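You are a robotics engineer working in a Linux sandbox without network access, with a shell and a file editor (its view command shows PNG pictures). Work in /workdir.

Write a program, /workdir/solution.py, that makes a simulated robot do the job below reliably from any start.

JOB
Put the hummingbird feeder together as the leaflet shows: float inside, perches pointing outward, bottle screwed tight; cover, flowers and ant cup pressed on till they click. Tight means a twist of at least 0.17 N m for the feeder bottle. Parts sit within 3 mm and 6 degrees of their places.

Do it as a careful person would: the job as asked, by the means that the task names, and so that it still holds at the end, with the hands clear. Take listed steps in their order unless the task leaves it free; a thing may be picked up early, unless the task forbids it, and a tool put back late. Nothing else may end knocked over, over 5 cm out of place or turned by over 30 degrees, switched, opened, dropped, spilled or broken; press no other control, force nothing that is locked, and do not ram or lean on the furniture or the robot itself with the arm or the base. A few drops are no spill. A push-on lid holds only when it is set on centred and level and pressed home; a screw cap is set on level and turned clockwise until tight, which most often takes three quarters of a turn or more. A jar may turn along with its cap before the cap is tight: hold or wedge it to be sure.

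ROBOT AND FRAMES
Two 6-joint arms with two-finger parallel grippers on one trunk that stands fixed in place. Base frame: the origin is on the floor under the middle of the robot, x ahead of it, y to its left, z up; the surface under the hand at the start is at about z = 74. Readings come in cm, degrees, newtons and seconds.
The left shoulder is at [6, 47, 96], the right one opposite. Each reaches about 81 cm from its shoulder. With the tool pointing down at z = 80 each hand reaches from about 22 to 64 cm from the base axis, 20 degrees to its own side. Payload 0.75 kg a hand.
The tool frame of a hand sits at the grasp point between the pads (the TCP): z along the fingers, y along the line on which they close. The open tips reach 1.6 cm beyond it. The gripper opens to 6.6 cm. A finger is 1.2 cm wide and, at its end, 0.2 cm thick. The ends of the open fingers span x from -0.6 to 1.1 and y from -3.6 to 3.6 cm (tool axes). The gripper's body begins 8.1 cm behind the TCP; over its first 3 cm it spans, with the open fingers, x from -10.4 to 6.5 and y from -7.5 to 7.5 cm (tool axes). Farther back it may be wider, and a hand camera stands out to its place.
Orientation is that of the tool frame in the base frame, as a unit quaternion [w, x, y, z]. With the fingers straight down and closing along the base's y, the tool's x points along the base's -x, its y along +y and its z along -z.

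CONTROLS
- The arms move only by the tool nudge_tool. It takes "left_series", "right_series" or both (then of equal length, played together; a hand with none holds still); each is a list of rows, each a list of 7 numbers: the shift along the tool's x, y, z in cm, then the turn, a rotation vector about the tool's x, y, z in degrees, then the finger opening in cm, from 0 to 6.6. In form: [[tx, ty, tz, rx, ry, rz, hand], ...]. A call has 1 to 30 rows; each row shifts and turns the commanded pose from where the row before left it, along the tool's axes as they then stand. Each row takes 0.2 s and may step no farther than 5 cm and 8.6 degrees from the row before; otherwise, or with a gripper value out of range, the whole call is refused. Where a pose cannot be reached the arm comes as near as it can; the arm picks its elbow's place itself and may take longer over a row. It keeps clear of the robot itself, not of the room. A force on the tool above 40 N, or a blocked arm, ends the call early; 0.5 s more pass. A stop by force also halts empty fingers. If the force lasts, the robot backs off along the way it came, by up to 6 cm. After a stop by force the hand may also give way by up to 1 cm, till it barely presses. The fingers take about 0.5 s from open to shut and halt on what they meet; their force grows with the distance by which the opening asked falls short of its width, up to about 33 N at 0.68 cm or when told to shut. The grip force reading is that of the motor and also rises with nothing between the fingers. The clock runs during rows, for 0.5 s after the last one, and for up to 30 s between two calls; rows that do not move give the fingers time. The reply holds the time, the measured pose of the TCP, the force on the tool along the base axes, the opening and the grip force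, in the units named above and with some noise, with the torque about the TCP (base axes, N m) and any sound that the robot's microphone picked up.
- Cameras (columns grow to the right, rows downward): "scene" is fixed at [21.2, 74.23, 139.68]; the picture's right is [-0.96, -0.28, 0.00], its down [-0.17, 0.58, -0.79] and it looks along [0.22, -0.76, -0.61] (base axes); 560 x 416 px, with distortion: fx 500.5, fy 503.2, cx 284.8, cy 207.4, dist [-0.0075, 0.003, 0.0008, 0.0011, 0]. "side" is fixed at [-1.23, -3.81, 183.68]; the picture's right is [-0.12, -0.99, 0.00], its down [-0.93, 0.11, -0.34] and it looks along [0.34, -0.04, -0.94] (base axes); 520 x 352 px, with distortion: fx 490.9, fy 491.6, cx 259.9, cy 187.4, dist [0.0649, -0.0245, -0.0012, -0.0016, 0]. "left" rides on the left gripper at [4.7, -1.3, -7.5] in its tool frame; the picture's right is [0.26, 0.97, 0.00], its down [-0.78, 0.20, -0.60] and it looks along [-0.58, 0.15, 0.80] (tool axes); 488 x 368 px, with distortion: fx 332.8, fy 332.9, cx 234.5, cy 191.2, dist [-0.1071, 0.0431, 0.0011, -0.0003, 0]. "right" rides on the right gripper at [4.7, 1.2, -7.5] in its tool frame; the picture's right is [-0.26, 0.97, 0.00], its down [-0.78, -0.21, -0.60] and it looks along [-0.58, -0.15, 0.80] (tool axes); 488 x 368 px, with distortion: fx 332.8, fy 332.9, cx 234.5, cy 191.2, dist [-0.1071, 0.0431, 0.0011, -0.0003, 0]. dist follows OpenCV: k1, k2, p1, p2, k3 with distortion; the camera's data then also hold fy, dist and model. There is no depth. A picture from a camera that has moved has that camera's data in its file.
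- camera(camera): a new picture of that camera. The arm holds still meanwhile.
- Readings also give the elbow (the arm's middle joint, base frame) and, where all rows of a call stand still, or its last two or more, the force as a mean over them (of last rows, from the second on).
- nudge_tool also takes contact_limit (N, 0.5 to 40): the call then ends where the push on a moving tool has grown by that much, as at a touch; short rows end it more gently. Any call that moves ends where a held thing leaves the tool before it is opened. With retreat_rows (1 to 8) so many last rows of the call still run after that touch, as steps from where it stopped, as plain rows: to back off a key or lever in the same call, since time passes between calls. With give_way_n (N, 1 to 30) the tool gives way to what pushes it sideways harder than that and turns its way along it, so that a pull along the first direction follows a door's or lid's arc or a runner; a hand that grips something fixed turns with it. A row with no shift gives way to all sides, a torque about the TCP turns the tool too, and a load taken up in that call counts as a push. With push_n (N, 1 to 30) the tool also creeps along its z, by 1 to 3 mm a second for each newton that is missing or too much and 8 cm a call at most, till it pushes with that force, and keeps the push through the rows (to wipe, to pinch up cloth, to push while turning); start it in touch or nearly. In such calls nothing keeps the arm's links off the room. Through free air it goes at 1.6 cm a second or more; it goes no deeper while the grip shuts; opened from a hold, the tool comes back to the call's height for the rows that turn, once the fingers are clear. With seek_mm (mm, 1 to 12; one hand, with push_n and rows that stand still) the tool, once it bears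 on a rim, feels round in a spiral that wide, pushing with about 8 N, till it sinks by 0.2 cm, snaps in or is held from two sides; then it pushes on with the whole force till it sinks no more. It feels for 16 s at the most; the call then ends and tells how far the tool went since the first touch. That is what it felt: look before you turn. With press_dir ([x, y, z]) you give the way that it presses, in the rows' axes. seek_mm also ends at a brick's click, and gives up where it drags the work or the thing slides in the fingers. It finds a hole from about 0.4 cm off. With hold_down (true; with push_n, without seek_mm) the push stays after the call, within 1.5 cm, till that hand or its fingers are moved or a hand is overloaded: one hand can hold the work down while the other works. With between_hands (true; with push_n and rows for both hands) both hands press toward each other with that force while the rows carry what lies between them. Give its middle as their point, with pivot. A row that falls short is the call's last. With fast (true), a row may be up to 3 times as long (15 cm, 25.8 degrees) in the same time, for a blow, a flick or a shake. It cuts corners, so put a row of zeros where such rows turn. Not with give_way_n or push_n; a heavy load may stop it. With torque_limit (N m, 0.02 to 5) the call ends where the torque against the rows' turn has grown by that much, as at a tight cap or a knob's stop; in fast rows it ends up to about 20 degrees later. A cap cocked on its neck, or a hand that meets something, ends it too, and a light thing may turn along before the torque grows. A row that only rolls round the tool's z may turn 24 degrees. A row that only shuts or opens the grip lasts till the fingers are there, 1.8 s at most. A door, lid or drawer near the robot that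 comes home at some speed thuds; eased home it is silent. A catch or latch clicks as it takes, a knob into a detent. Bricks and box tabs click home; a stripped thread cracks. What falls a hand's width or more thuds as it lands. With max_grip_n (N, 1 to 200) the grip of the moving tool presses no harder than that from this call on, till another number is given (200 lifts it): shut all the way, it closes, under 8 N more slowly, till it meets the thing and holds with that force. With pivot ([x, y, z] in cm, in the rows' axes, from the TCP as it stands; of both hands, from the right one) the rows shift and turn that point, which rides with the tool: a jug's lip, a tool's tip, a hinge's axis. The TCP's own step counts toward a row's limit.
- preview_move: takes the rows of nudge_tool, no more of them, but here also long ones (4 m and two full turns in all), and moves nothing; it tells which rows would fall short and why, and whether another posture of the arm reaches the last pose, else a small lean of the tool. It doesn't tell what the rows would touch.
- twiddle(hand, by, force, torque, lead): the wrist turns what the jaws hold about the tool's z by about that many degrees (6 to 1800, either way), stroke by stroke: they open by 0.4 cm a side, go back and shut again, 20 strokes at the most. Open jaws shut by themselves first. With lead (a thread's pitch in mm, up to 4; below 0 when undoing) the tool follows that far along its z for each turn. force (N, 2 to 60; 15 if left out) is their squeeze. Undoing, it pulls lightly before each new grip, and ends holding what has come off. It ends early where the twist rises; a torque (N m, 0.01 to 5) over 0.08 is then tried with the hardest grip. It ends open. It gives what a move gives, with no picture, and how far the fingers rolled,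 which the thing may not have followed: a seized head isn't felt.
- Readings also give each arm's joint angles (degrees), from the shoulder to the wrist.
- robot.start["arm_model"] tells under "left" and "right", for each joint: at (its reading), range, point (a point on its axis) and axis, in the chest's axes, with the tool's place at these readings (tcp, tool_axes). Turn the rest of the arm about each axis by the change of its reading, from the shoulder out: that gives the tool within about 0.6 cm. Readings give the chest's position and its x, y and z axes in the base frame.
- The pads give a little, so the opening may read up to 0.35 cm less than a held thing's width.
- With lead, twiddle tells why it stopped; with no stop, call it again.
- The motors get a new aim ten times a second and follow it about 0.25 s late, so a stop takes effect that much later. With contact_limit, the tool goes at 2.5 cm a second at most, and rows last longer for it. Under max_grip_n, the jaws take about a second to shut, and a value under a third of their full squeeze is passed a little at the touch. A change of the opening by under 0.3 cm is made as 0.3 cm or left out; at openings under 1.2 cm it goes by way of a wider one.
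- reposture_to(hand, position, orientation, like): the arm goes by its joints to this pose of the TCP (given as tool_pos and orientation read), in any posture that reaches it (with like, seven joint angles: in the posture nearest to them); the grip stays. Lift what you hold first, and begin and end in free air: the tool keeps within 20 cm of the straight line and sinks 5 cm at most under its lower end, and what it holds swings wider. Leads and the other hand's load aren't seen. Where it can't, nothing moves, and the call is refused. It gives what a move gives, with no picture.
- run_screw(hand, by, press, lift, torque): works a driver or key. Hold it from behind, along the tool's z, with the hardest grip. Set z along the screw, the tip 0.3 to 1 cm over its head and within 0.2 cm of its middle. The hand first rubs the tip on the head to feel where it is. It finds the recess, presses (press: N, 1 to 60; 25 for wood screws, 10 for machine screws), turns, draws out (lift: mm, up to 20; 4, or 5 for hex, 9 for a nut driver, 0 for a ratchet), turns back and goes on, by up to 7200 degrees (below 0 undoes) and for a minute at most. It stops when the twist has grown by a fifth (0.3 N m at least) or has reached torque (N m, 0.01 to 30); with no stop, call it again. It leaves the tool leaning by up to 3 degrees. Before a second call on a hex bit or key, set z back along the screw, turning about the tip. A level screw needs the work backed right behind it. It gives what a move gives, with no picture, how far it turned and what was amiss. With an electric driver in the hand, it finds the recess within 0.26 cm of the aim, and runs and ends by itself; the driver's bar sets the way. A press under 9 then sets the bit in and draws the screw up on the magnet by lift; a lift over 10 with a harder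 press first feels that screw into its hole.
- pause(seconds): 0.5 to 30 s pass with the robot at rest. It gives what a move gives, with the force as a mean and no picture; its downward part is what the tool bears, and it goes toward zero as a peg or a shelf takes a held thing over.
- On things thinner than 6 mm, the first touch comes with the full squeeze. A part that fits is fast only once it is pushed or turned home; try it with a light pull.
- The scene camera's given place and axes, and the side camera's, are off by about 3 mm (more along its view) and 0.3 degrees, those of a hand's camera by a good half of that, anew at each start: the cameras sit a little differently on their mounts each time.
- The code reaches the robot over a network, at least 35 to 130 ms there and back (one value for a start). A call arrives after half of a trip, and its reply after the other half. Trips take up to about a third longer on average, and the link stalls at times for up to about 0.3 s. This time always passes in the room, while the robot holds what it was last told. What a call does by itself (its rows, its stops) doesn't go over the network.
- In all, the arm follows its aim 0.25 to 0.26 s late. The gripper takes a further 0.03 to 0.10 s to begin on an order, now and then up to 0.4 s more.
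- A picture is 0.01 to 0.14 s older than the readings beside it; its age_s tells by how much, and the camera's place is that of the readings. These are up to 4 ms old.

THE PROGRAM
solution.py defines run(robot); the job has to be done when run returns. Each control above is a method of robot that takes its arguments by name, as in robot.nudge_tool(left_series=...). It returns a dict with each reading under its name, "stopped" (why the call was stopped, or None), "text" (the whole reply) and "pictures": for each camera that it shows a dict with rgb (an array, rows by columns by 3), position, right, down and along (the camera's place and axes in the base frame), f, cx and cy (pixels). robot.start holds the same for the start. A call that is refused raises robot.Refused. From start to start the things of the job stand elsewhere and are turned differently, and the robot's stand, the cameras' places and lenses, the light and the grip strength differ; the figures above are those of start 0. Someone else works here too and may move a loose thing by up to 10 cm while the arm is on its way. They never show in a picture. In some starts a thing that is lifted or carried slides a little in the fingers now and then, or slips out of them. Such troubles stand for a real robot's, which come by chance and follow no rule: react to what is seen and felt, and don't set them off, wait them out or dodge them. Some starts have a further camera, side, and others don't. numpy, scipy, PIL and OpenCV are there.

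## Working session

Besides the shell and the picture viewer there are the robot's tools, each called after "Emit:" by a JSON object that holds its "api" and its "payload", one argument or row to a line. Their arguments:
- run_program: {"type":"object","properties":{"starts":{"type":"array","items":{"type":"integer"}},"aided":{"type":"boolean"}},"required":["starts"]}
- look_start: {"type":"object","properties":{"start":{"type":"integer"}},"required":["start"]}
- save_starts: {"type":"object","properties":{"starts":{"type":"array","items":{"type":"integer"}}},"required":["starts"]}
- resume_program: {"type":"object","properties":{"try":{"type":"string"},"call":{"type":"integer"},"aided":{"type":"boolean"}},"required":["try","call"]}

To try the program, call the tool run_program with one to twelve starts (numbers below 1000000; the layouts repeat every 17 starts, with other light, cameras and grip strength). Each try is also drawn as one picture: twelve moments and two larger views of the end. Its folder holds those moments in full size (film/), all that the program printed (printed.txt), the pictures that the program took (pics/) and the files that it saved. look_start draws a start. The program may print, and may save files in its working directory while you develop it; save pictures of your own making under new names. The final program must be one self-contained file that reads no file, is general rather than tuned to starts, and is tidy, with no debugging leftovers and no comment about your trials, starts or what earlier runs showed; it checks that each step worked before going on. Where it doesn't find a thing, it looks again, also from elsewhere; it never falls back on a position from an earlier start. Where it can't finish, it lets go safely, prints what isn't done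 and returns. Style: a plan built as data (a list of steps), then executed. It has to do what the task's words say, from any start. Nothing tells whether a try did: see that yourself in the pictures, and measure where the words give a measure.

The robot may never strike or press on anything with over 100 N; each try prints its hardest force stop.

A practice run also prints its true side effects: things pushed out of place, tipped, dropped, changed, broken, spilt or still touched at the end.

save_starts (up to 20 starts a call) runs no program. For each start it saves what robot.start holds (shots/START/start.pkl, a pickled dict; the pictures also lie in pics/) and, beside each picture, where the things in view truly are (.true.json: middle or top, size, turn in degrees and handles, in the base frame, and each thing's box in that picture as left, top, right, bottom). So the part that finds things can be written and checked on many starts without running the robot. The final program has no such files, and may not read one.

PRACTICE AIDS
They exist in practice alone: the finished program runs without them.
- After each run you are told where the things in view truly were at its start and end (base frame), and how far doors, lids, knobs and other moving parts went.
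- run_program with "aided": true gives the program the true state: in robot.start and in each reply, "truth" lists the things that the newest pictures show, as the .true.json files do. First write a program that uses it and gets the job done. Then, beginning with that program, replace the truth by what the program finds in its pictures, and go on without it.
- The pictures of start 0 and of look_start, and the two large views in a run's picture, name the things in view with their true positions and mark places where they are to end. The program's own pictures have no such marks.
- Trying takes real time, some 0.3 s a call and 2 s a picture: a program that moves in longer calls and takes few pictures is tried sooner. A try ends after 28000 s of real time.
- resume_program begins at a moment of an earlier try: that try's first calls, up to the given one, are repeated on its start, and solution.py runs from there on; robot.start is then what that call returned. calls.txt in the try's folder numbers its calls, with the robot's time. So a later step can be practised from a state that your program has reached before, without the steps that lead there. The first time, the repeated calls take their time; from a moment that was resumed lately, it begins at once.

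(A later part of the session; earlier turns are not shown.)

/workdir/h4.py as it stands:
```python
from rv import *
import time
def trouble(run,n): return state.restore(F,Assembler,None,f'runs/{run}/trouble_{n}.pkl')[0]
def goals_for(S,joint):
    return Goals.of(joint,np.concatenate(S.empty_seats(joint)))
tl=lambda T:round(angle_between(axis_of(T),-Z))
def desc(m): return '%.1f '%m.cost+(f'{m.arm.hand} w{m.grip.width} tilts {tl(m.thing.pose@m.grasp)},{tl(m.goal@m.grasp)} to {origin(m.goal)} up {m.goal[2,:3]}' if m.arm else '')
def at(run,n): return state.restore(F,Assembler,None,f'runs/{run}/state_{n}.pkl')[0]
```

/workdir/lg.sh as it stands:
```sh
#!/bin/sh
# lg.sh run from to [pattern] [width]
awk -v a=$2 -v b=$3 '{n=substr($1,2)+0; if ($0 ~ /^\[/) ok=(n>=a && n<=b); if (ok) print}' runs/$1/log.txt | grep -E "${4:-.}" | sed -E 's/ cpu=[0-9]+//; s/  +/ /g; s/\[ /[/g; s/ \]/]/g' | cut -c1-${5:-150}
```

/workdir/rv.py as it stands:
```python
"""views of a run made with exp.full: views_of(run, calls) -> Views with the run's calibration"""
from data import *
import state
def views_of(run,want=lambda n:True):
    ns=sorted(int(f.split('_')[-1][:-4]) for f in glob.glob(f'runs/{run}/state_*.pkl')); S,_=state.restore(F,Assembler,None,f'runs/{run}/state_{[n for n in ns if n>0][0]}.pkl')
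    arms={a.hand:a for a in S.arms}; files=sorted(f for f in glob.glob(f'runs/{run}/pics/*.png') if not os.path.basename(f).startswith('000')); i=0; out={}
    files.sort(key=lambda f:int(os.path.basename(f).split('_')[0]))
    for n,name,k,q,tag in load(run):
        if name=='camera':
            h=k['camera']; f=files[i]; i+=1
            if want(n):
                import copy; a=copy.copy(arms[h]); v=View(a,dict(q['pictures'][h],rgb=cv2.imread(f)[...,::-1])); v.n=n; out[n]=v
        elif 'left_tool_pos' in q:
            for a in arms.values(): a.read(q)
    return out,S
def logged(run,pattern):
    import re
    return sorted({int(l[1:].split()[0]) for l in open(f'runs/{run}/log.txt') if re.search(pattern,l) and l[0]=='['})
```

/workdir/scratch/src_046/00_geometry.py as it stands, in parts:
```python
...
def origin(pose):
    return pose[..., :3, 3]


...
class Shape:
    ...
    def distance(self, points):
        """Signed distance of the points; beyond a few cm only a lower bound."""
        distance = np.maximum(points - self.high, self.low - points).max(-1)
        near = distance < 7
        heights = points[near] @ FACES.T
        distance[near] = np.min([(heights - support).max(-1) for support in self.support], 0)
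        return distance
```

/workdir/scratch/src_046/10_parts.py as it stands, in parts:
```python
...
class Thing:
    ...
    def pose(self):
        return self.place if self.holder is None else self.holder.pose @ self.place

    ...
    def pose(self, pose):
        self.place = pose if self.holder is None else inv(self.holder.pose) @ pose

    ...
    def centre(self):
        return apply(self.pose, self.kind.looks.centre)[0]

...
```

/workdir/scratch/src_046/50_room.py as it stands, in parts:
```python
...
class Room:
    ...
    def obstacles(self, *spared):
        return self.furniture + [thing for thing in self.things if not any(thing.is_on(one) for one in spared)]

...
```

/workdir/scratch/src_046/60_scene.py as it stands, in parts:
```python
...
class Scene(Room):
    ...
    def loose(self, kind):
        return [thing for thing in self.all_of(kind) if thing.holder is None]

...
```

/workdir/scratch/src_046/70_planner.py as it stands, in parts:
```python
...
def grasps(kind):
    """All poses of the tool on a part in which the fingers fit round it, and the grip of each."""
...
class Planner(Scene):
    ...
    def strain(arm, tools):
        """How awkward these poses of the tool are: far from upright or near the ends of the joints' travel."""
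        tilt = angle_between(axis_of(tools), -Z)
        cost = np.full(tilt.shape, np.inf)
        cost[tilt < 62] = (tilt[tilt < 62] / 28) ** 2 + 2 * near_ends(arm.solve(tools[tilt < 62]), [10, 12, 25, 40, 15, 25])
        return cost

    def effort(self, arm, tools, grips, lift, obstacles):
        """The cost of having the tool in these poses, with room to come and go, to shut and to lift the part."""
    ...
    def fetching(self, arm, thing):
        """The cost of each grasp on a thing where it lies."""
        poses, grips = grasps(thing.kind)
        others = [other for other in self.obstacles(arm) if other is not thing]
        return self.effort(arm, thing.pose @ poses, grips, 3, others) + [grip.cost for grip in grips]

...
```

```bash
cd /workdir && cat src/50_room.py src/10_parts.py
```

```text
# ---------------------------------------------------------------- the room and moving through it

class Room:
    """Everything the hands can run into, and safe ways between those things."""

    def __init__(self, robot):
        self.arms = [Arm(robot, 'left'), Arm(robot, 'right')]
        self.things = []
        trunk = [box((-30, 18.5), (-64, 64), (0, 83.6))] + [arm.shoulder + box((-8, 8), (-8, 8), (-20, 7)) for arm in self.arms]
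        self.furniture = [fixture('table', (-50, 150), (-150, 150), (0, TABLE)), Thing(Kind('trunk', None, trunk), np.eye(4))]
        self.random = np.random.default_rng(0)

    def load(self, arm):
        return [thing for thing in self.things if thing.is_on(arm)]

    def obstacles(self, *spared):
        return self.furniture + [thing for thing in self.things if not any(thing.is_on(one) for one in spared)]

    def load_points(self, root):
        """Points on a thing, or a hand's load, with all that is fixed to it, in the root's frame."""
        points = [apply(inv(root.pose) @ thing.pose, thing.kind.bulk.points[::1 + len(thing.kind.bulk.points) // 120])
                  for thing in self.things if thing.is_on(root)]
        return np.vstack([np.zeros((0, 3))] + points)

    @staticmethod
    def room_for(points, obstacles):
        """The least distance from each set of points to the obstacles."""
        return np.min([obstacle.distance(points).min(-1, initial=99) for obstacle in obstacles], 0)

    def clearance(self, arm, postures, gap, obstacles, load=np.zeros((0, 3))):
        """The free room round the arm in each posture; its bulky links count as a little larger."""
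        frames = arm.chain(postures + arm.error[:6])
        forearm = np.moveaxis(np.linspace(origin(frames[2]), origin(frames[3]), 8), 0, -2)
        tips = apply(frames[-1], np.vstack([finger_points(round(gap, 1)), load]))
        return np.minimum(self.room_for(tips, obstacles),
                          np.minimum(self.room_for(apply(frames[-1], HAND_BODY), obstacles) - 0.6,
                                     self.room_for(forearm, obstacles) - 5))

    def route(self, arm, start, goal, room=1.3):
        """Postures that lead to the goal: up and toward the shoulder, across as low as is safe, and down again."""
        obstacles, load = self.obstacles(arm), self.load_points(arm)
        ends = np.array([start, goal])
        margin = min(room, *self.clearance(arm, ends, arm.gap, obstacles, load) - 0.15)
        tools = arm.tool(ends)
        inward = unit((arm.shoulder - origin(tools)) * [1, 1, 0])

        def free(a, b, margin):
            postures = np.linspace(a, b, int(np.abs(a - b) @ [0.7, 0.7, 0.6, 0.3, 0.3, 0.15]) + 2)
            return all(self.clearance(arm, part, arm.gap, obstacles, load).min() > margin
                       for part in (postures[2::4], postures) if len(part))

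        @cache
        def via(end, rise, back):
            height = max(origin(tools)[:, 2].min() + rise - tools[end, 2, 3], 0)
            posture = arm.solve(shift(height * Z + back * inward[end]) @ tools[end]) if height or back else ends[end]
            return posture if not np.isnan(posture).any() and free(ends[end], posture, margin) else None

        if norm(np.diff(origin(tools), axis=0))[0] < 8 and free(*ends, margin):
            return [goal]
        ways = grid((0, 1.5, 3, 5, 8, 12, 17, 23, 30), (0, 3, 8, 16), (0, 3, 8, 16))
        for wanted in (room, margin):
            for rise, out, back in ways[np.argsort(ways @ [1, 0.6, 0.6], kind='stable')]:
                first, second = via(0, rise, out), via(1, rise, back)
                if first is not None and second is not None and free(first, second, wanted):
                    return [first, first, second, second, goal]
        return []

    def way_out(self, arm, start):
        """Small steps that lead from a posture in a tight spot to ever more room."""
        obstacles, load, path = self.obstacles(arm), self.load_points(arm), [start]
        for _ in range(10):
            steps = arm.solve(twisted(arm.tool(path[-1]), self.random.normal(0, 1, (100, 6)) * [1.2, 1.2, 1.2, 3, 3, 3]))
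            steps = np.vstack([path[-1], steps[np.isfinite(steps[:, 0])]])
            room = self.clearance(arm, np.linspace(path[-1], steps, 4), arm.gap, obstacles, load)
            if room[0, 0] > 4:
                break
            path.append(steps[np.where(room.min(0) > room[0] - 0.1, room[-1], -np.inf).argmax()])
        return path

    def detour(self, arm, goal):
        """A route that first leaves the tight spots at its ends; if need be by way of the arm's rest, or with less room."""
        out, back = self.way_out(arm, arm.q), self.way_out(arm, goal)[::-1]
        for room, stops in itertools.product((1.3, 0.5), ([out[-1], back[0]], [out[-1], arm.rest, back[0]])):
            legs = [self.route(arm, start, end, room) for start, end in zip(stops, stops[1:])]
            if all(legs):
                return out[1:] + sum(legs, []) + back[1:]
        raise Trouble(f'the {arm.hand} arm has no free way')

    def go(self, arm, goal, tries=3):
        """Moves an arm to a posture; if it only stalls under its own weight, it sets off again."""
        path = self.route(arm, arm.q, goal) or self.detour(arm, goal)
        try:
            arm.follow(path)
        except Trouble:
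            if tries == 1 or 'blocked' not in str(arm.reply['stopped']) or norm(arm.force) > 12:
                raise
            self.go(arm, goal, tries - 1)

    def open_if_free(self, arm, gap, *spared):
        """Opens the fingers this far if there is room for them."""
        if arm.gap < gap - 0.4 and self.clearance(arm, arm.q[None], gap, self.obstacles(*spared))[0] > 0.15:
            arm.grip(gap)

    def park(self, arm):
        if norm(arm.q - arm.rest) > 6:
            self.go(arm, arm.rest)

    def use(self, arm):
        """Gets the other arm out of the way."""
        self.park(next(other for other in self.arms if other is not arm))

    def best_view(self, arm, tools, points, cost):
        """The free posture, for one of these poses, that is cheapest and shows most of the points."""
        postures, hidden = arm.solve(tools), finger_mask(arm, arm.gap)
        for thing in self.load(arm):
            hidden |= silhouette(arm.lens, arm.picture_size, inv(arm.pose @ arm.eye) @ thing.pose, thing.kind.bulk.solids)
        hidden[:8] = hidden[-8:] = hidden[:, :8] = hidden[:, -8:] = 1
        cost = cost(postures) + 12 * sample(hidden, project(arm.lens, apply(inv(tools @ arm.eye), points))).mean(1)
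        obstacles, load = self.obstacles(arm), self.load_points(arm)
        for chunk in np.array_split(np.argsort(cost)[:min(np.isfinite(cost).sum(), 600)], 30):
            free = chunk[self.clearance(arm, postures[chunk], arm.gap, obstacles, load) > 1.5]
            if len(free):
                return postures[free[0]]
        raise Trouble(f'the {arm.hand} arm has nowhere to look from')

    def viewpoint(self, arm, points, distances, unlike=(), slant=45, past=()):
        """A posture from which the camera sees the points, `past` some tall things, other than the given postures."""
        count = 4000
        tools = rot(self.random.normal(0, 18, (count, 3)) * [1, 1, 0]) @ turn(Z, self.random.uniform(0, 360, count)) @ DOWN
        spots = np.c_[self.random.uniform(0.15, 0.85, (count, 2)) * arm.picture_size, np.ones(count)]
        rays = unit(np.einsum('nij,nj->ni', (tools @ arm.eye)[:, :3, :3], spots @ inv(arm.lens).T))
        places = points.mean(0) - rays * self.random.uniform(*distances, (count, 1))

        def cost(postures):
            novelty = norm((postures[:, None] - np.reshape(unlike, (-1, 6))) * [1, 1.5, 1.5, 1, 1, 0.5]).min(1, initial=90)
            sight_lines = points.mean(0) - rays[:, None] * np.arange(2, 20, 2)[:, None]
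            blocked = sum(5 * (thing.distance(sight_lines).min(1) < 1.5) for thing in past)
            return blocked + np.maximum(angle_between(rays, -Z) - slant, 0) / 5 + norm(postures - arm.q) / 120 - novelty / 25

        return self.best_view(arm, shift(places - origin(tools @ arm.eye)) @ tools, points, cost)

    def side_step(self, arm, pose, points):
        """A posture close to this pose of the tool, and hardly turned from it, from which the camera sees the points."""
        steps = self.random.normal(0, 1, (3000, 6)) * [4, 4, 4, 4, 4, 4] * self.random.uniform(0.2, 2, (3000, 1))
        return self.best_view(arm, twisted(pose, steps), points, lambda postures: norm(postures - arm.solve(pose)) / 7)

    def photograph(self, arm):
        return View(arm, arm.robot.camera(camera=arm.hand)['pictures'][arm.hand])
# ---------------------------------------------------------------- the parts

@dataclass(eq=False)
class Grip:
    """A place to pinch a part: the fingers close through `centre` along one of the `axes`.

    Their tips reach `depth` past it, from any side in steps of `step` degrees.
    A grip that is not `firm` serves to carry a part, but not to push it into its seat.
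    """
    centre: tuple
    axes: list
    width: float
    depth: float
    cost: float = 0.0
    step: float = 7.5
    firm: bool = True

    @property
    def gap(self):
        return min(self.width + (1.3 if self.firm else 0.9), OPEN)


@dataclass(eq=False)
class Kind:
    """What a kind of thing looks like, how it can lie and how it can be held.

    `rests` are the turns in which it lies on a table, the usual one first; `topples` pairs further
    turns in which it may be let go with those in which it then comes to rest.
    `clarity` is less than 1 for a thing that is seen through, so that its outline shows only in part.
    """
    name: str
    colour: str
    solids: list
    count: int = 1
    symmetry: int = 0
    patches: dict = field(default_factory=dict)
    rests: list = field(default_factory=lambda: [np.eye(4)])
    topples: list = field(default_factory=list)
    grips: list = field(default_factory=list)
    bulk: list = None
    clarity: float = 1.0

    def __post_init__(self):
        self.looks = Shape(self.solids)
        self.bulk = Shape(self.bulk or self.solids)
        steady = [rest for rest in self.rests if apply(rest, self.bulk.points)[:, 2].max() < 8]
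        self.drops = [(rest, rest) for rest in steady] + self.topples


ANY_WAY = list(about_z(24)[:12, :3, 1])
LUGS = around(box((5.7, 8.4), (-0.89, 0.89), (0, 1.8)), 4)

BASE = Kind(
    'base', 'red', [lathe((5.96, 0), (5.99, 2.6), sides=64)] + LUGS, symmetry=4,
    patches={'dark': around(box((7.07, 7.94), (-0.435, 0.435), [1.8]), 4)},
    bulk=[lathe((5.9, 0), (5.9, 0.3)), lathe((0.2, 0), (0.2, 2.6))] + LUGS
    + around(box((5.6, 5.98), (-1.15, 1.15), (0, 2.6)), 16))

FLOAT_ASLANT = turn(Y, 132.8)
FLOAT = Kind(
    'float', 'white', [lathe((1.9, 0), (2.1, 0.2), (2.1, 0.33)), lathe((0.74, 0.3), (0.74, 1.8))],
    patches={'dark': [lathe((0.4, 1.76), sides=24)]},
    rests=[np.eye(4), FLOAT_ASLANT, turn(Y, 180)],
    topples=[(turn(Y, 35), np.eye(4)), (turn(Y, 60), np.eye(4)), (turn(Y, 110), FLOAT_ASLANT)],
    grips=[Grip((0, 0, 1.3), ANY_WAY, 1.45, 0.55), Grip((0, 0, 0.25), ANY_WAY, 4.2, 0.55, cost=2, firm=False)])

COVER = Kind(
    'cover', 'red', [lathe((6.2, 0.75), (6.2, 1.07), sides=64), lathe((1.95, 0.7), (1.95, 3.0)),
                     lathe((5.55, 0), (5.55, 0.7), sides=64)], symmetry=4,
    patches={'dark': around(lathe((0.414, 1.07), sides=24) + 4.3 * X, 4)},
    grips=[Grip((0, 0, 2.3), ANY_WAY, 3.9, 0.7)])

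FLOWER_DOWN = turn(Y, 68) @ turn(Z, 36)
FLOWER = Kind(
    'flower', 'yellow', [lathe((0.72, 0.92), (0.72, 2.4), sides=16), lathe((0.34, 0), (0.39, 0.1), (0.39, 1), sides=16)]
    + around(lathe((0.58, 2.12), (0.58, 2.47), sides=16) + 0.725 * X, 5), count=4, symmetry=5,
    patches={'dark': [lathe((0.19, 2.5), sides=16)]},
    rests=[np.eye(4), FLOWER_DOWN, turn(Y, 180)],
    topples=[(turn(Y, 30) @ FLOWER_DOWN, FLOWER_DOWN)],
    grips=[Grip((0, 0, 2.3), list(about_z(10)[:5, :3, 0]), 2.48, 0.6),
           Grip((0, 0, 2.3), list(about_z(10)[:5, :3, 1]), 2.54, 0.6, cost=0.5),
           Grip((0, 0, 1.35), list(about_z(10)[:5, :3, 1]), 1.42, 0.35, cost=2, firm=False)])

NOSE_DOWN, NOSE_UP, ON_SIDE = turn(Y, 37.8), turn(Y, -90), turn(Y, -17) @ turn(X, [90, -90])
PERCH = Kind(
    'perch', 'green', [bevelled((-0.68, 0.68), (-0.68, 0.68), (-0.8, 0.8), 0.07),
                       bevelled((-0.39, 0.39), (-0.39, 0.39), (-2.3, 0), 0.05),
                       apply(shift(0.32 * Z) @ turn(Y, 90), lathe((0.205, 0), (0.205, 3.31), sides=12)),
                       apply(shift([3.31, 0, 0.32]) @ turn(X, 90), lathe((0.21, -1.5), (0.21, 1.5), sides=12))],
    count=4, symmetry=1,
    rests=[NOSE_DOWN, turn(X, 180), NOSE_UP, *ON_SIDE],
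    topples=[(turn(Y, pitch), NOSE_DOWN) for pitch in (10, -14, 60)] + [(turn(Y, -112), NOSE_UP)],
    grips=[Grip((0, 0, 0), [Y], 1.3, 0.5, step=5),
           Grip((0, 0, 0), [Y], 1.3, 0.1, cost=1, step=10, firm=False),
           Grip((0, 0, -1.65), [X, Y], 0.75, 0.25, cost=2, step=10, firm=False),
           Grip((1.9, 0, 0.32), list(turn(X, np.arange(0, 180, 15))[:, :3, 1]), 0.4, 0.4, cost=3.5, step=15, firm=False)])

BOTTLE = Kind(
    'bottle', 'pink', [lathe((1.15, 2.1), (2.28, 3.34), (2.58, 3.95), (2.58, 10.8), (2.25, 11.34), (1.47, 11.7))],
    patches={'red': [lathe((1.57, 11.58), (1.57, 11.68)), lathe((0.48, 11.7), (0.48, 12.68), sides=16)],
             'white': [lathe((1.24, 0), (1.24, 2.1))]},
    bulk=[lathe((1.4, 2.25), (2.6, 3.6), (2.6, 11.2), (1.55, 11.8)), lathe((1.27, 0), (1.27, 2.3)),
          lathe((0.46, 11.7), (0.46, 12.7))],
    rests=[np.eye(4), turn(Y, 90)], clarity=0.7,
    grips=[Grip((0, 0, height), ANY_WAY, 5.2, 0.9) for height in (7.0, 8.5, 10.0)])

CUP = Kind(
    'ant cup', 'red', [lathe((2.3, 0), (2.3, 1.86))],
    bulk=[lathe((2.3, 0), (2.3, 1.86)), lathe((0.9, 0), (0.9, 2.4), (0.6, 3.2), (0.1, 3.7))],
    rests=[np.eye(4), turn(Y, 141), turn(Y, 90)],
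    topples=[(turn(Y, 45), np.eye(4))],
    grips=[Grip((0, 0, 1.1), ANY_WAY, 4.6, 0.6)])


def covered_base(seat):
    """The base with the cover pressed on in this pose, as one kind of thing."""
    def seated(solids):
        return [apply(seat, solid) for solid in solids]

    return Kind('feeder', 'red', BASE.solids + seated(COVER.solids[:2]), symmetry=4,
                patches={'dark': BASE.patches['dark'] + seated(COVER.patches['dark'] + [lathe((1.35, 3.0))])},
                grips=[Grip(apply(seat, np.array(grip.centre))[0], grip.axes, grip.width, grip.depth) for grip in COVER.grips])


PARTS = [BASE, COVER, BOTTLE, CUP, FLOWER, PERCH, FLOAT]

BLOCKS = [Kind('block', 'tan', [box((-length / 2, length / 2), (-width / 2, width / 2), (0, height))], symmetry=2)
          for length, width, height in ((20, 7, 1.8), (16, 4, 1.6), (7, 7, 1.8))]


@dataclass(eq=False)
class Joint:
    """How a kind of part is put on.

    It may sit in any of the `seats`, which are given on the base or on the cover, in any of `spins` turns;
    it goes `depth` deep and is pressed with `force` newtons at the most.
    """
    kind: Kind
    seats: np.ndarray
    spins: int
    depth: float
    force: float
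    clicks: bool = False
    on_cover: bool = False

    def has_entered(self, height):
        return height < max(self.depth - 0.4, 0.6 * self.depth)


FLOAT_ON_PIN = Joint(FLOAT, shift([0.4 * Z]), 24, 2.2, 0)
COVER_ON_BASE = Joint(COVER, shift([2.02 * Z]), 4, 0.65, 32, clicks=True)
FLOWER_IN_COVER = Joint(FLOWER, about_z(4) @ shift([4.3, 0, 0.15]), 20, 0.92, 27, clicks=True, on_cover=True)
PERCH_IN_LUG = Joint(PERCH, about_z(4) @ shift([7.5, 0, 2.57]), 1, 1.52, 10)
BOTTLE_IN_NECK = Joint(BOTTLE, shift([3.95 * Z]), 24, 1.07, 5)
CUP_ON_STUD = Joint(CUP, shift([14.86 * Z]), 24, 1.0, 32, clicks=True)


class Thing:
    """A thing in the room. Its place is kept relative to what holds it: a hand, a part, or nothing."""

    def __init__(self, kind, pose):
        self.kind, self.holder, self.place, self.lost = kind, None, pose, False

    @property
    def pose(self):
        return self.place if self.holder is None else self.holder.pose @ self.place

    @pose.setter
    def pose(self, pose):
        self.place = pose if self.holder is None else inv(self.holder.pose) @ pose

    @property
    def centre(self):
        return apply(self.pose, self.kind.looks.centre)[0]

    @property
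    def lies_oddly(self):
        return self.kind is not BOTTLE and angle_between(self.pose[2, :3], self.kind.rests[0][2, :3]) > 15

    def give_to(self, holder):
        pose, self.holder = self.pose, holder
        self.pose = pose

    def is_on(self, other):
        return self is other or self.holder is other or isinstance(self.holder, Thing) and self.holder.is_on(other)

    def distance(self, points):
        return self.kind.bulk.distance(apply(inv(self.pose), points))


def fixture(name, xs, ys, zs, pose=np.eye(4)):
    return Thing(Kind(name, None, [box(xs, ys, zs)]), pose)
```

View /workdir/view/a.png

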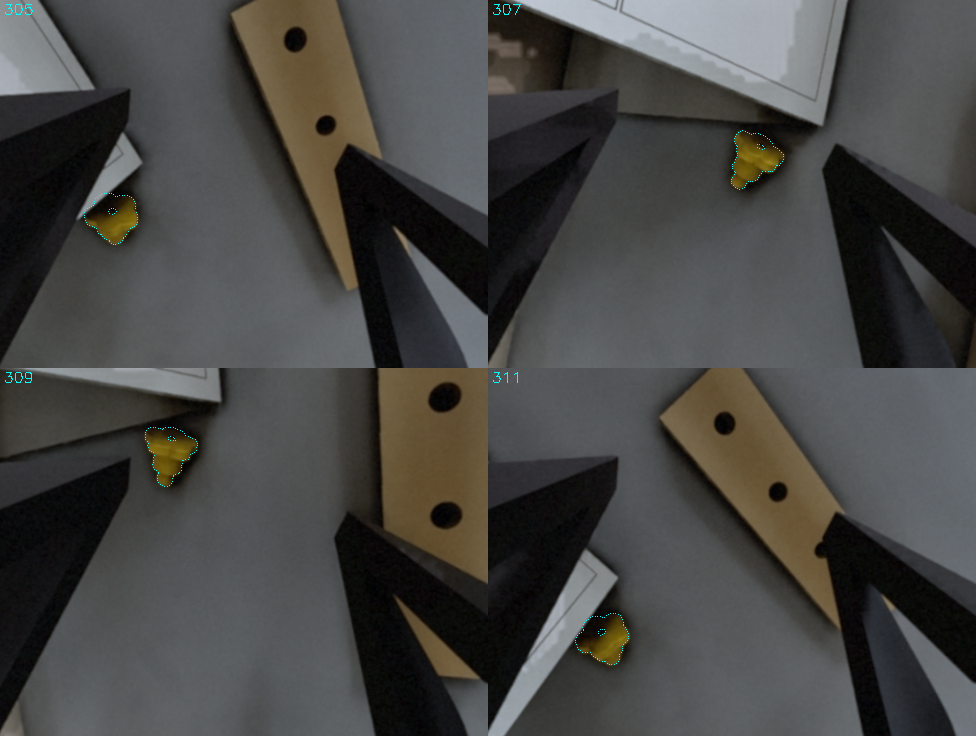

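```bash
cd /workdir && cat > n1.py <<'E'
from h4 import *
S=trouble('046_start185',319)
fl=S.loose(FLOWER)[0]
print(fl.pose.round(2)); print('table',S.table,'leaflet',origin(S.leaflet.pose))
for t in S.things: print(t.kind.name,t.centre.round(1),round(float(t.distance(fl.centre[None])[0]),1))
for f in S.furniture: print(f.kind.name,f.distance(fl.centre[None]))
poses,grips=grasps(FLOWER)
for arm in S.arms:
    c=S.fetching(arm,fl); print(arm.hand,np.isfinite(c).sum(),c.min())
    st=S.strain(arm,fl.pose@poses); print(' strain',np.isfinite(st).sum())
    for obs in S.obstacles(arm):
        if obs is fl: continue
        c=S.effort(arm,fl.pose@poses,grips,3,[obs]); print('  ',obs.kind.name,np.isfinite(c).sum(),c.min().round(1))
E
python n1.py
```

```text
[[ 0.3   0.78 -0.55 55.96]
 [-0.59 -0.3  -0.75 33.15]
 [-0.75  0.54  0.38 74.33]
 [ 0.    0.    0.    1.  ]]
table [[ 17.6 -59.6]
 [ 71.6  76.8]] leaflet [52.4  8.8 74. ]
feeder [40.1  9.6 76.6] 14.8
flower [35.8  9.2 77.4] 20.4
flower [39.9 13.8 77.4] 22.3
flower [55.3 32.2 74.7] -0.3
flower [40.3  5.3 77.4] 28.4
perch [ 23.1 -38.2  74.6] 49.3
perch [ 21.4 -26.1  74.6] 59.1
block [43.6 33.9 74.8] 9.7
block [ 42.4 -11.1  74.9] 39.8
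block [ 28.4 -18.   74.9] 40.3
perch [25.5 10.2 74.6] 25.8
bottle [26.  23.3 76.6] 25.0
ant cup [ 52.5 -19.6  74.9] 49.5
perch [ 28.1 -30.7  74.6] 47.4
table [0.74]
trunk [36.81]
leaflet [1.73]
wall [16.29]
ledge [21.26]
neighbour [91.78]
neighbour [44.62]
left 0 inf
 strain 141
   table 29 0.4
   trunk 138 0.0
   leaflet 5 2.6
   wall 135 0.0
   ledge 114 0.0
   neighbour 138 0.0
   neighbour 138 0.0
   feeder 117 0.0
   flower 138 0.0
   flower 127 0.0
   flower 138 0.0
   perch 138 0.0
   perch 138 0.0
   block 105 0.0
   block 138 0.0
   block 138 0.0
   perch 138 0.0
   bottle 138 0.0
   ant cup 138 0.0
   perch 138 0.0
right 0 inf
 strain 0
   table 0 inf
   trunk 0 inf
   leaflet 0 inf
   wall 0 inf
   ledge 0 inf
   neighbour 0 inf
   neighbour 0 inf
   feeder 0 inf
   flower 0 inf
   flower 0 inf
   flower 0 inf
   perch 0 inf
   perch 0 inf
   block 0 inf
   block 0 inf
   block 0 inf
   perch 0 inf
   bottle 0 inf
   ant cup 0 inf
   perch 0 inf
```

```bash
cd /workdir && ./lg.sh 046_start185 105 200 "STEP|MOVE|PRINT|locate|send|grip" 210
```

```text
[105 t=167] STEP 1 set the float on its pin
[105 t=167] MOVE next_move 0.3 float left w 1.45 tilts 0 0 from [55.03 37.3 74.9] up [-0. 0. 1.] to [39.97 9.83 74.4] 
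[108 t=180] locate float 0.884135784456765 [-0.09 0.04 0.04 -0.22 -0.49 0.] score 0.88 share 0.98 pts 146 ERR [-0.1 -0.2 0.] tilt 1/0
[111 t=182] locate float 0.8718334479596515 [-0.01 0. 0.01 0.03 0.2 -0.01] score 0.87 share 0.94 pts 285 ERR [-0.1 -0.2 0.1] tilt 0/0
[114 t=186] grip left 1.41 [-1.1 0.7 0.4] 33.9
[118 t=192] locate base 0.9725107193745408 [-0.03 0.05 -0.02 -0.05 0.14 -0.01] score 0.97 share 0.96 pts 160 ERR [-0.1 -0. -0.] tilt 0/0
[121 t=194] locate base 0.9247394022867887 [0.01 0.01 -0. 0.13 -0.08 -0.03] score 0.92 share 0.88 pts 170 ERR [-0.1 -0. -0.] tilt 0/0
[136 t=208] locate base 0.9610345982431343 [0.13 -0.06 0.03 0.04 -0.04 -0.01] score 0.96 share 0.94 pts 240 ERR [-0.1 0. -0.] tilt 0/0
[136 t=208] STEP 2 press the cover on
[136 t=208] MOVE next_move 0.0 cover left w 3.9 tilts 0 0 from [32.96 48.1 75.54] up [0. 0. 1.] to [40.08 9.83 76.02] 
[138 t=213] locate cover 0.9948354143019296 [-0.03 -0. 0.04 -0.4 0.22 0.05] score 0.99 share 1.00 pts 273 ERR [0. 0. 0.1] tilt 0/0
[141 t=215] locate cover 0.9964403010954489 [0. 0.01 0.01 0.11 0.05 -0.29] score 1.00 share 1.00 pts 512 ERR [0. 0. 0.1] tilt 0/0
[143 t=218] grip left 3.89 [0.5 0.2 2.4] 32.8
[147 t=224] locate base 0.9962789415656008 [0.02 -0.06 -0.02 -0.08 -0.01 -0.05] score 1.00 share 1.00 pts 116 ERR [-0.1 -0. -0.] tilt 0/0
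[150 t=228] locate base 0.9742735495044742 [-0. 0.01 0.04 -0.05 0.01 0.05] score 0.97 share 0.97 pts 74 ERR [-0.1 -0. 0.] tilt 0/0
[178 t=255] locate feeder 0.8801186097678178 [-0.04 0.02 0.05 0.05 -0.03 0.06] score 0.88 share 0.78 pts 340 ERR [-0.1 0. 0.1] tilt 0/0
[178 t=255] locate feeder 0.9410495838631692 [0. 0. 0. -0.02 -0.01 0.] score 0.94 share 0.90 pts 394 ERR [-0. 0. 0.1] tilt 0/0
[178 t=255] locate feeder 0.936666700269156 [-0. -0. -0. 0. 0.01 0.] score 0.94 share 0.89 pts 390 ERR [-0. 0. 0.1] tilt 0/0
[178 t=255] STEP 3 stand the feeder where the flowers reach it
[178 t=255] MOVE better_site -5.2 feeder left w 3.9 tilts 0 0 from [40.05 9.8 76.58] up [0. -0. 1.] to [34. 1.4 74.] 
[178 t=255] STEP 4 press flower 1 on
[178 t=255] MOVE next_move 0.1 flower left w 2.48 tilts 0 0 from [48.79 30.53 75.23] up [0. 0. 1.] to [40.33 5.51 76.23] 
[181 t=277] locate flower 0 [0. 0. 0. -0. 0. -0.] score 0.00 share 0.00 pts 0 ERR [-6.5 -1.8 0.3] tilt 0/68
[184 t=279] locate flower 0.7385823110961742 [7.3 2.74 0.32 70.05 48. -117.14] score 0.74 share 0.64 pts 56 ERR [0.1 -0.1 -0.2] tilt 68/68
[186 t=282] locate flower 0.750273343009192 [-0.07 -0.06 0.05 -0.61 0.57 -0.46] score 0.75 share 0.69 pts 126 ERR [0.1 -0.1 -0.1] tilt 67/68
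[186 t=282] MOVE next_move 0.2 flower left w 2.48 tilts 0 0 from [29.05 32.35 75.23] up [-0. -0. 1.] to [39.77 14.09 76.24] 
[188 t=290] locate flower 0.9552358433092693 [0.06 0.03 -0.16 0.26 0.58 2.04] score 0.96 share 0.95 pts 88 ERR [0.1 -0. -0.1] tilt 1/0
[191 t=292] locate flower 0.9540798423081922 [0. 0.02 -0.03 0.42 0.19 0.11] score 0.95 share 0.94 pts 193 ERR [0.1 -0. -0.2] tilt 1/0
[195 t=295] grip left 2.31 [0. -0.4 0.] 33.0
[199 t=300] locate feeder 0.9060944111796039 [-0. 0.06 -0.01 -0.03 0.12 0.1] score 0.91 share 0.84 pts 307 ERR [-0.1 0.1 0.1] tilt 0/0
```

```bash
cd /workdir && cat src/20_arm.py src/00_geometry.py
```

```text
# ---------------------------------------------------------------- the arms

LINKS = [(Z, (0, 0, 0)), (Y, (6, 0, 30)), (Y, (0, 0, 30)), (Z, (0, 0, 0)), (Y, (0, 0, 0)), (Z, (0, 0, 20))]
JOINT_LOW = np.array([-120, -70, 22, -165, 14, -168])
JOINT_HIGH = np.array([120, 66, 160, 165, 120, 168])
DOWN = turn(Y, 180)
PAD = np.array([0.28, 0, 1.55])
STIFFNESS = np.array([5, 4.9, 7.5, 5, 7, 5])
JERKY = np.array([0, 0, 0.5, 0.5, 0, 0.5])
CALIBRATION_SPREAD = np.repeat([2.5, 2.5, 0.15, 0.2, 0.05], 3)


def finger(gap, side, z):
    """Cross-section of a finger at this z of the tool."""
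    root = np.clip((PAD[2] - z) / 6.05, 0, 1)
    across = gap / 2 + np.array([0.25 * root, 0.25 + 2.45 * root])
    return grid(np.linspace(-0.3 - 0.75 * root, 0.87 + 1.25 * root, 3), side * across, [z])


HAND_BODY = np.vstack([
    grid((-3.5, -1, 1.5), np.linspace(-7.5, 7.5, 7), (-10.8, -8.1)),
    grid((3.8, 6.5), (-2.5, 0, 2.5), (-10, -6.5)),
    grid((-10.4, -8.2, -6), (-2.4, 2.4), (-11, -8.5)),
    grid((-13.5, -10, -6), (-2.4, 2.4), (-16, -11.3)),
    grid((-4, 0, 4), (-4, 4), (-23, -20, -17, -14))])


@cache
def finger_points(gap):
    levels = (*np.linspace(1.6, -2, 11), -2.6, -3.4, -4.5, -6.2)
    return np.vstack([finger(gap, side, z) for side in (-1, 1) for z in levels])


class Arm:
    """One arm with its hand camera.

    Joint angles are always those that the motors read. `error` holds what separates them from the
    truth: six joint offsets, the camera's shift and turn on its mount, and a shift of the shoulder.
    """

    def __init__(self, robot, hand):
        self.robot, self.hand = robot, hand
        self.side = 1 if hand == 'left' else -1
        self.shoulder = np.array([6, 47 * self.side, 96.0])
        self.mount = pose_from(np.array([[0.256 * self.side, 0.9666, 0], [-0.776, 0.205 * self.side, -0.5965],
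                                         [-0.5765, 0.1525 * self.side, 0.8026]]), [4.7, -1.25 * self.side, -7.57])
        lens = robot.start['pictures'][hand]
        self.lens = np.array([[lens['f'], 0, lens['cx']], [0, lens['fy'], lens['cy']], [0, 0, 1]])
        self.picture_size = np.array(lens['rgb'].shape[1::-1])
        self.cast = np.ones(3, np.float32)
        self.error, self.strained, self.tip = np.zeros(15), np.zeros(6), PAD
        self.sounds = Counter()
        self.read(robot.start)
        self.opening = min(self.gap, OPEN)
        self.aim = self.q - np.mean(self.play(self.q), 0)

    # kinematics

    def chain(self, q):
        """The nominal frames of the six joints and of the tool."""
        frames = [shift(self.shoulder)]
        for (axis, link), angle in zip(LINKS, np.moveaxis(q, -1, 0)):
            frames.append(frames[-1] @ turn(axis, angle) @ shift(link))
        return frames

    def angles(self, pose):
        """The nominal joint angles for a pose of the tool; NaN where it is out of reach."""
        wrist = origin(pose) - 20 * axis_of(pose) - self.shoulder
        upper, bend, span = np.hypot(6, 30), np.arctan2(6, 30), norm(wrist)
        with np.errstate(invalid='ignore'):
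            lean = np.arctan2(norm(wrist[..., :2]), wrist[..., 2]) - np.arccos((36 + span ** 2) / (2 * upper * span))
            elbow = np.pi - np.arccos((upper ** 2 + 900 - span ** 2) / (60 * upper))
        arm = np.degrees([np.arctan2(wrist[..., 1], wrist[..., 0]), lean - bend, elbow + bend])
        hand = turn(Y, -np.nan_to_num(arm[1] + arm[2])) @ turn(Z, -arm[0]) @ pose
        rest = np.degrees([np.arctan2(hand[..., 1, 2], hand[..., 0, 2]), np.arccos(np.clip(hand[..., 2, 2], -1, 1)),
                           np.arctan2(hand[..., 2, 1], -hand[..., 2, 0])])
        return np.moveaxis(np.concatenate([arm, rest]), 0, -1)

    def tool(self, q):
        return shift(self.error[12:]) @ self.chain(q + self.error[:6])[-1]

    def solve(self, pose):
        """The readings at which the tool truly has this pose; NaN where it is out of reach."""
        q = self.angles(shift(-self.error[12:]) @ pose) - self.error[:6]
        return np.where(((q > JOINT_LOW) & (q < JOINT_HIGH)).all(-1)[..., None], q, np.nan)

    @property
    def pose(self):
        return self.tool(self.q)

    @property
    def rest(self):
        """The posture in which the arm is out of the way."""
        return self.solve(shift([30, 55 * self.side, 102]) @ DOWN)

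    @property
    def catches(self):
        """How many catches have been heard to take under this hand, less those that sprang open."""
        return self.sounds['snap'] - self.sounds['pop']

    @property
    def eye(self):
        """The camera's pose in the tool's frame."""
        return self.mount @ shift(self.error[6:9]) @ rot(self.error[9:12])

    def error_effects(self, q, point):
        """How each entry of `error` shifts and turns a point that rides with the camera."""
        frames = self.chain(q + self.error[:6])
        camera = frames[-1] @ self.eye
        hinges = [(frame[:3, :3] @ axis, origin(frame)) for frame, (axis, _) in zip(frames, LINKS)]
        hinges += [(axis, origin(camera)) for axis in camera[:3, :3].T]
        turns = [np.r_[np.radians(np.cross(axis, point - at)), axis] for axis, at in hinges]
        shifts = [np.r_[axis, 0, 0, 0] for axis in (*camera[:3, :3].T, X, Y, Z)]
        return np.array(turns[:6] + shifts[:3] + turns[6:] + shifts[3:]).T

    # motion

    @staticmethod
    def play(q):
        """How far each joint rests from its aim after rising and after falling: sag and friction."""
        reach = 30.6 * np.sin(np.radians(q[1] + 11.3)) + 30 * np.sin(np.radians(q[1] + q[2])) - 26
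        return (np.array([-0.09, 0.25 + 0.01 * reach, 0.0, -0.13, -0.14, -0.1]),
                np.array([0.09, 1.0 + 0.043 * reach, 0.7, 0.13, 0.14, 0.1]))

    def read(self, reply):
        w, x, y, z = reply[self.hand + '_orientation']
        tool = pose_from(Rotation.from_quat([x, y, z, w]).as_matrix().T, reply[self.hand + '_tool_pos'])
        self.q = self.angles(tool)
        self.gap = reply[self.hand + '_finger_gap']
        self.force, self.torque = (np.array(reply[self.hand + name]) for name in ('_force', '_ft_torque'))
        self.reply = reply

    def send(self, rows, **options):
        """Plays rows of six numbers with the present finger opening."""
        series = [[float(value) for value in (*row, self.opening)] for row in rows]
        self.read(self.robot.nudge_tool(**{self.hand + '_series': series}, **options))
        self.aim = np.clip(self.aim, *(self.q + self.strained - self.play(self.q)[::-1]))
        self.sounds.update(str(self.reply.get('heard')).split(', '))
        return self.reply

    def insist(self, rows):
        """Plays rows that have to run to their end."""
        reply = self.send(rows)
        if reply['stopped'] or any('out of reach' in key for key in reply):
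            self.aim = self.q - np.mean(self.play(self.q), 0)
            raise Trouble(f"the {self.hand} arm was stopped: {reply['stopped'] or 'out of reach'}")

    def follow(self, path, stride=4.0):
        """Moves through the postures of a path, aiming past each by the play of the joints."""
        aims, at, heading = [self.aim], self.q, np.zeros(6)
        for q in path:
            moving = np.abs(q - at) > 0.03
            heading, at = np.where(moving, np.sign(q - at), heading), np.where(moving, q, at)
            last, aim = aims[-1], np.where(moving, q - np.where(heading > 0, *self.play(q)), aims[-1])
            if not heading[1]:
                aim[1] = q[1] - np.mean(self.play(q), 0)[1]
            poses = self.chain(np.linspace(last, aim, 9))[-1]
            travel = 8 * twist_to(poses[:-1], poses[1:])
            count = max(norm(travel[:, :3]).max() / stride, norm(travel[:, 3:]).max() / 8, np.abs(aim - last).max() / 9)
            aims += list(np.linspace(last, aim, int(count) + 2)[1:])
        poses = self.chain(np.array(aims))[-1]
        steps = inv(poses[:-1]) @ poses[1:]
        rows = np.c_[origin(steps), rotvec(steps)]
        self.strained = np.zeros(6)
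        for first in range(0, len(rows), 30):
            self.aim = aims[min(first + 30, len(rows))]
            self.insist(rows[first:first + 30])
        self.aim = np.where(heading != 0, self.q - np.where(heading > 0, *self.play(self.q)), self.aim)

    def line(self, goal):
        """Postures along the straight way of the tool to a pose."""
        travel = twist_to(self.pose, goal)
        count = int(max(norm(travel[:3]), norm(travel[3:]) / 4)) + 1
        return self.solve(twisted(self.pose, np.outer(np.arange(1, count + 1) / count, travel)))

    def slide(self, goal):
        path = self.line(goal)
        if np.isnan(path).any():
            raise Trouble(f'the {self.hand} arm cannot reach that far')
        self.follow(path)

    def retreat(self, goal):
        """Slides toward a pose as far as the arm reaches."""
        path = self.line(goal)
        if np.isfinite(path[0, 0]):
            self.follow(path[np.isfinite(path[:, 0]).cumprod() > 0])

    def finely(self, goal, spared=JERKY):
        """A posture for a goal close by that spares the joints which move in jerks."""
        q = self.solve(goal)
        if np.isnan(q).any():
            raise Trouble(f'the {self.hand} arm cannot reach that far')
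        posture = np.where(np.abs(q - self.q) < spared, self.q, q)
        for joints, axes in (([0, 1, 4], [0, 1, 2]), ([0, 4], [0, 1])):
            tip = apply(self.tool(posture), self.tip)[0]
            slopes, miss = self.error_effects(posture, tip)[np.ix_(axes, joints)], (apply(goal, self.tip)[0] - tip)[axes]
            posture[joints] += slopes.T @ np.linalg.solve(slopes @ slopes.T + 0.004 * np.eye(len(axes)), miss)
            if not -0.5 < posture[1] - self.q[1] < 0.05:
                break
            posture[1] = self.q[1]
        return posture

    def miss(self, goal):
        return apply(goal, self.tip)[0] - apply(self.pose, self.tip)[0]

    def settle(self, goal, tolerance):
        """Corrects the place of the tip by the readings: sideways to this tolerance, in height only roughly."""
        for _ in range(5):
            miss = self.miss(goal)
            level = -0.2 < miss[2] < 0.35
            if level and norm(miss[:2]) < tolerance:
                return
            self.follow([self.finely(shift(-miss[2] * level * Z) @ goal, 2.5 * JERKY)])

    def aim_at(self, aim):
        poses = self.chain(np.linspace(self.aim, aim, 3))[-1]
        steps = inv(poses[:-1]) @ poses[1:]
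        self.insist(np.c_[origin(steps), rotvec(steps)])
        self.aim = aim

    def yielding(self, force, torque):
        """How far the soft joints give under this force and torque at the tip."""
        slopes = self.error_effects(self.q, apply(self.pose, self.tip)[0])[:, :6]
        return np.r_[force * np.degrees(0.01), torque] @ slopes / STIFFNESS

    def lean(self, goal, force):
        """Aims at a pose close by in such a way that the tool presses down with this light force if it is held there.

        Only the loaded joints are aimed further; a plain aim beyond the pose would tilt the wrist.
        """
        q = self.finely(goal)
        rising, falling = self.play(q)
        resting = np.clip(q - self.aim + self.strained, rising, falling)
        play = np.where(np.abs(q - self.q) < 0.03, resting, np.where(q > self.q, rising, falling))
        play[1] = rising[1]
        self.strained = self.yielding(-force * Z, np.zeros(3))
        self.aim_at(q - play + self.strained)

    def press(self, force, steps=1):
        """Steps toward a straight push of this force: the arm gives way to all else that it feels, except a twist."""
        for _ in range(steps):
            lever = (origin(self.pose) - apply(self.pose, self.tip)[0]) / 100
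            change = 0.7 * self.yielding(self.force - force * Z, (self.torque + np.cross(lever, self.force)) * [1, 1, 0])
            self.aim_at(self.aim + change)
            self.strained = self.aim - self.q + np.mean(self.play(self.q), 0)

    def grip(self, opening):
        self.opening = float(np.clip(opening, 0, OPEN))
        self.send(np.zeros((1, 6)))
"""Assembles the hummingbird feeder with two arms and their hand cameras.

Lengths are in cm, angles in degrees; poses are 4 x 4 matrices in the base frame.
"""
import itertools
from collections import Counter
from dataclasses import dataclass, field
from functools import cache

import cv2
import numpy as np
from scipy.spatial.transform import Rotation

X, Y, Z = np.eye(3)
TABLE = 74.0
OPEN = 6.6


class Trouble(Exception):
    """A move or a step did not work out."""


# ---------------------------------------------------------------- geometry

def norm(v):
    return np.linalg.norm(v, axis=-1)


def unit(v):
    return v / (norm(v)[..., None] + 1e-12)


def angle_between(a, b):
    return np.degrees(np.arccos(np.clip((unit(a) * unit(b)).sum(-1), -1, 1)))


def rot(vector):
    """The poses that turn by these rotation vectors."""
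    vector = np.asarray(vector, float)
    poses = np.tile(np.eye(4), vector.shape[:-1] + (1, 1))
    turned = Rotation.from_rotvec(np.radians(vector).reshape(-1, 3)).as_matrix()
    poses[..., :3, :3] = turned.reshape(vector.shape + (3,))
    return poses


def rotvec(poses):
    turned = Rotation.from_matrix(poses[..., :3, :3].reshape(-1, 3, 3))
    return np.degrees(turned.as_rotvec()).reshape(poses.shape[:-2] + (3,))


def turn(axis, angle):
    return rot(np.multiply.outer(angle, axis))


def shift(vector):
    vector = np.asarray(vector, float)
    poses = np.tile(np.eye(4), vector.shape[:-1] + (1, 1))
    poses[..., :3, 3] = vector
    return poses


def pose_from(axes, position):
    pose = shift(position)
    pose[:3, :3] = Rotation.from_matrix(np.transpose(axes)).as_matrix()
    return pose


def origin(pose):
    return pose[..., :3, 3]


def axis_of(pose):
    return pose[..., :3, 2]


def inv(pose):
    return np.linalg.inv(pose)


def apply(pose, points):
    return np.atleast_2d(points) @ np.swapaxes(pose[..., :3, :3], -1, -2) + pose[..., None, :3, 3]


def twisted(pose, twist):
    """The pose shifted by twist[:3] and turned about its origin by twist[3:]."""
    return shift(origin(pose) + twist[..., :3]) @ rot(twist[..., 3:]) @ shift(-origin(pose)) @ pose


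def twist_to(pose, goal):
    return np.concatenate([origin(goal) - origin(pose), rotvec(goal @ inv(pose))], -1)


def aligned(pose, have, want):
    """The pose turned about its origin by the least turn that brings one direction to another."""
    return twisted(pose, np.r_[0, 0, 0, unit(np.cross(have, want)) * angle_between(have, want)])


def grid(*axes):
    return np.array(list(itertools.product(*axes)), float)


def box(xs, ys, zs):
    return grid(xs, ys, zs)


def bevelled(xs, ys, zs, bevel):
    limits = np.array([xs, ys, zs], float)
    return np.vstack([box(*limits + np.outer(1 - axis, [bevel, -bevel])) for axis in np.eye(3)])


def lathe(*profile, sides=32):
    """Corner points of a round solid with this profile of (radius, height)."""
    around = np.linspace(0, 2 * np.pi, sides, endpoint=False)
    return np.vstack([np.c_[r * np.cos(around), r * np.sin(around), np.full(sides, z)] for r, z in profile])


def about_z(count):
    return turn(Z, np.arange(count) * 360 / count)


def around(solid, count):
    return list(apply(about_z(count), solid))


FACES = np.vstack([unit(lathe((1, -1), (1, 0), (1, 1), sides=16)), Z, -Z])


class Shape:
    """A union of convex solids, each given by its corner points."""

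    def __init__(self, solids):
        self.solids = solids
        self.points = np.vstack(solids)
        self.support = np.array([(solid @ FACES.T).max(0) for solid in solids])
        self.low, self.high = self.points.min(0), self.points.max(0)
        self.centre = (self.low + self.high) / 2
        self.radius = norm(self.points - self.centre).max()

    def distance(self, points):
        """Signed distance of the points; beyond a few cm only a lower bound."""
        distance = np.maximum(points - self.high, self.low - points).max(-1)
        near = distance < 7
        heights = points[near] @ FACES.T
        distance[near] = np.min([(heights - support).max(-1) for support in self.support], 0)
        return distance
```

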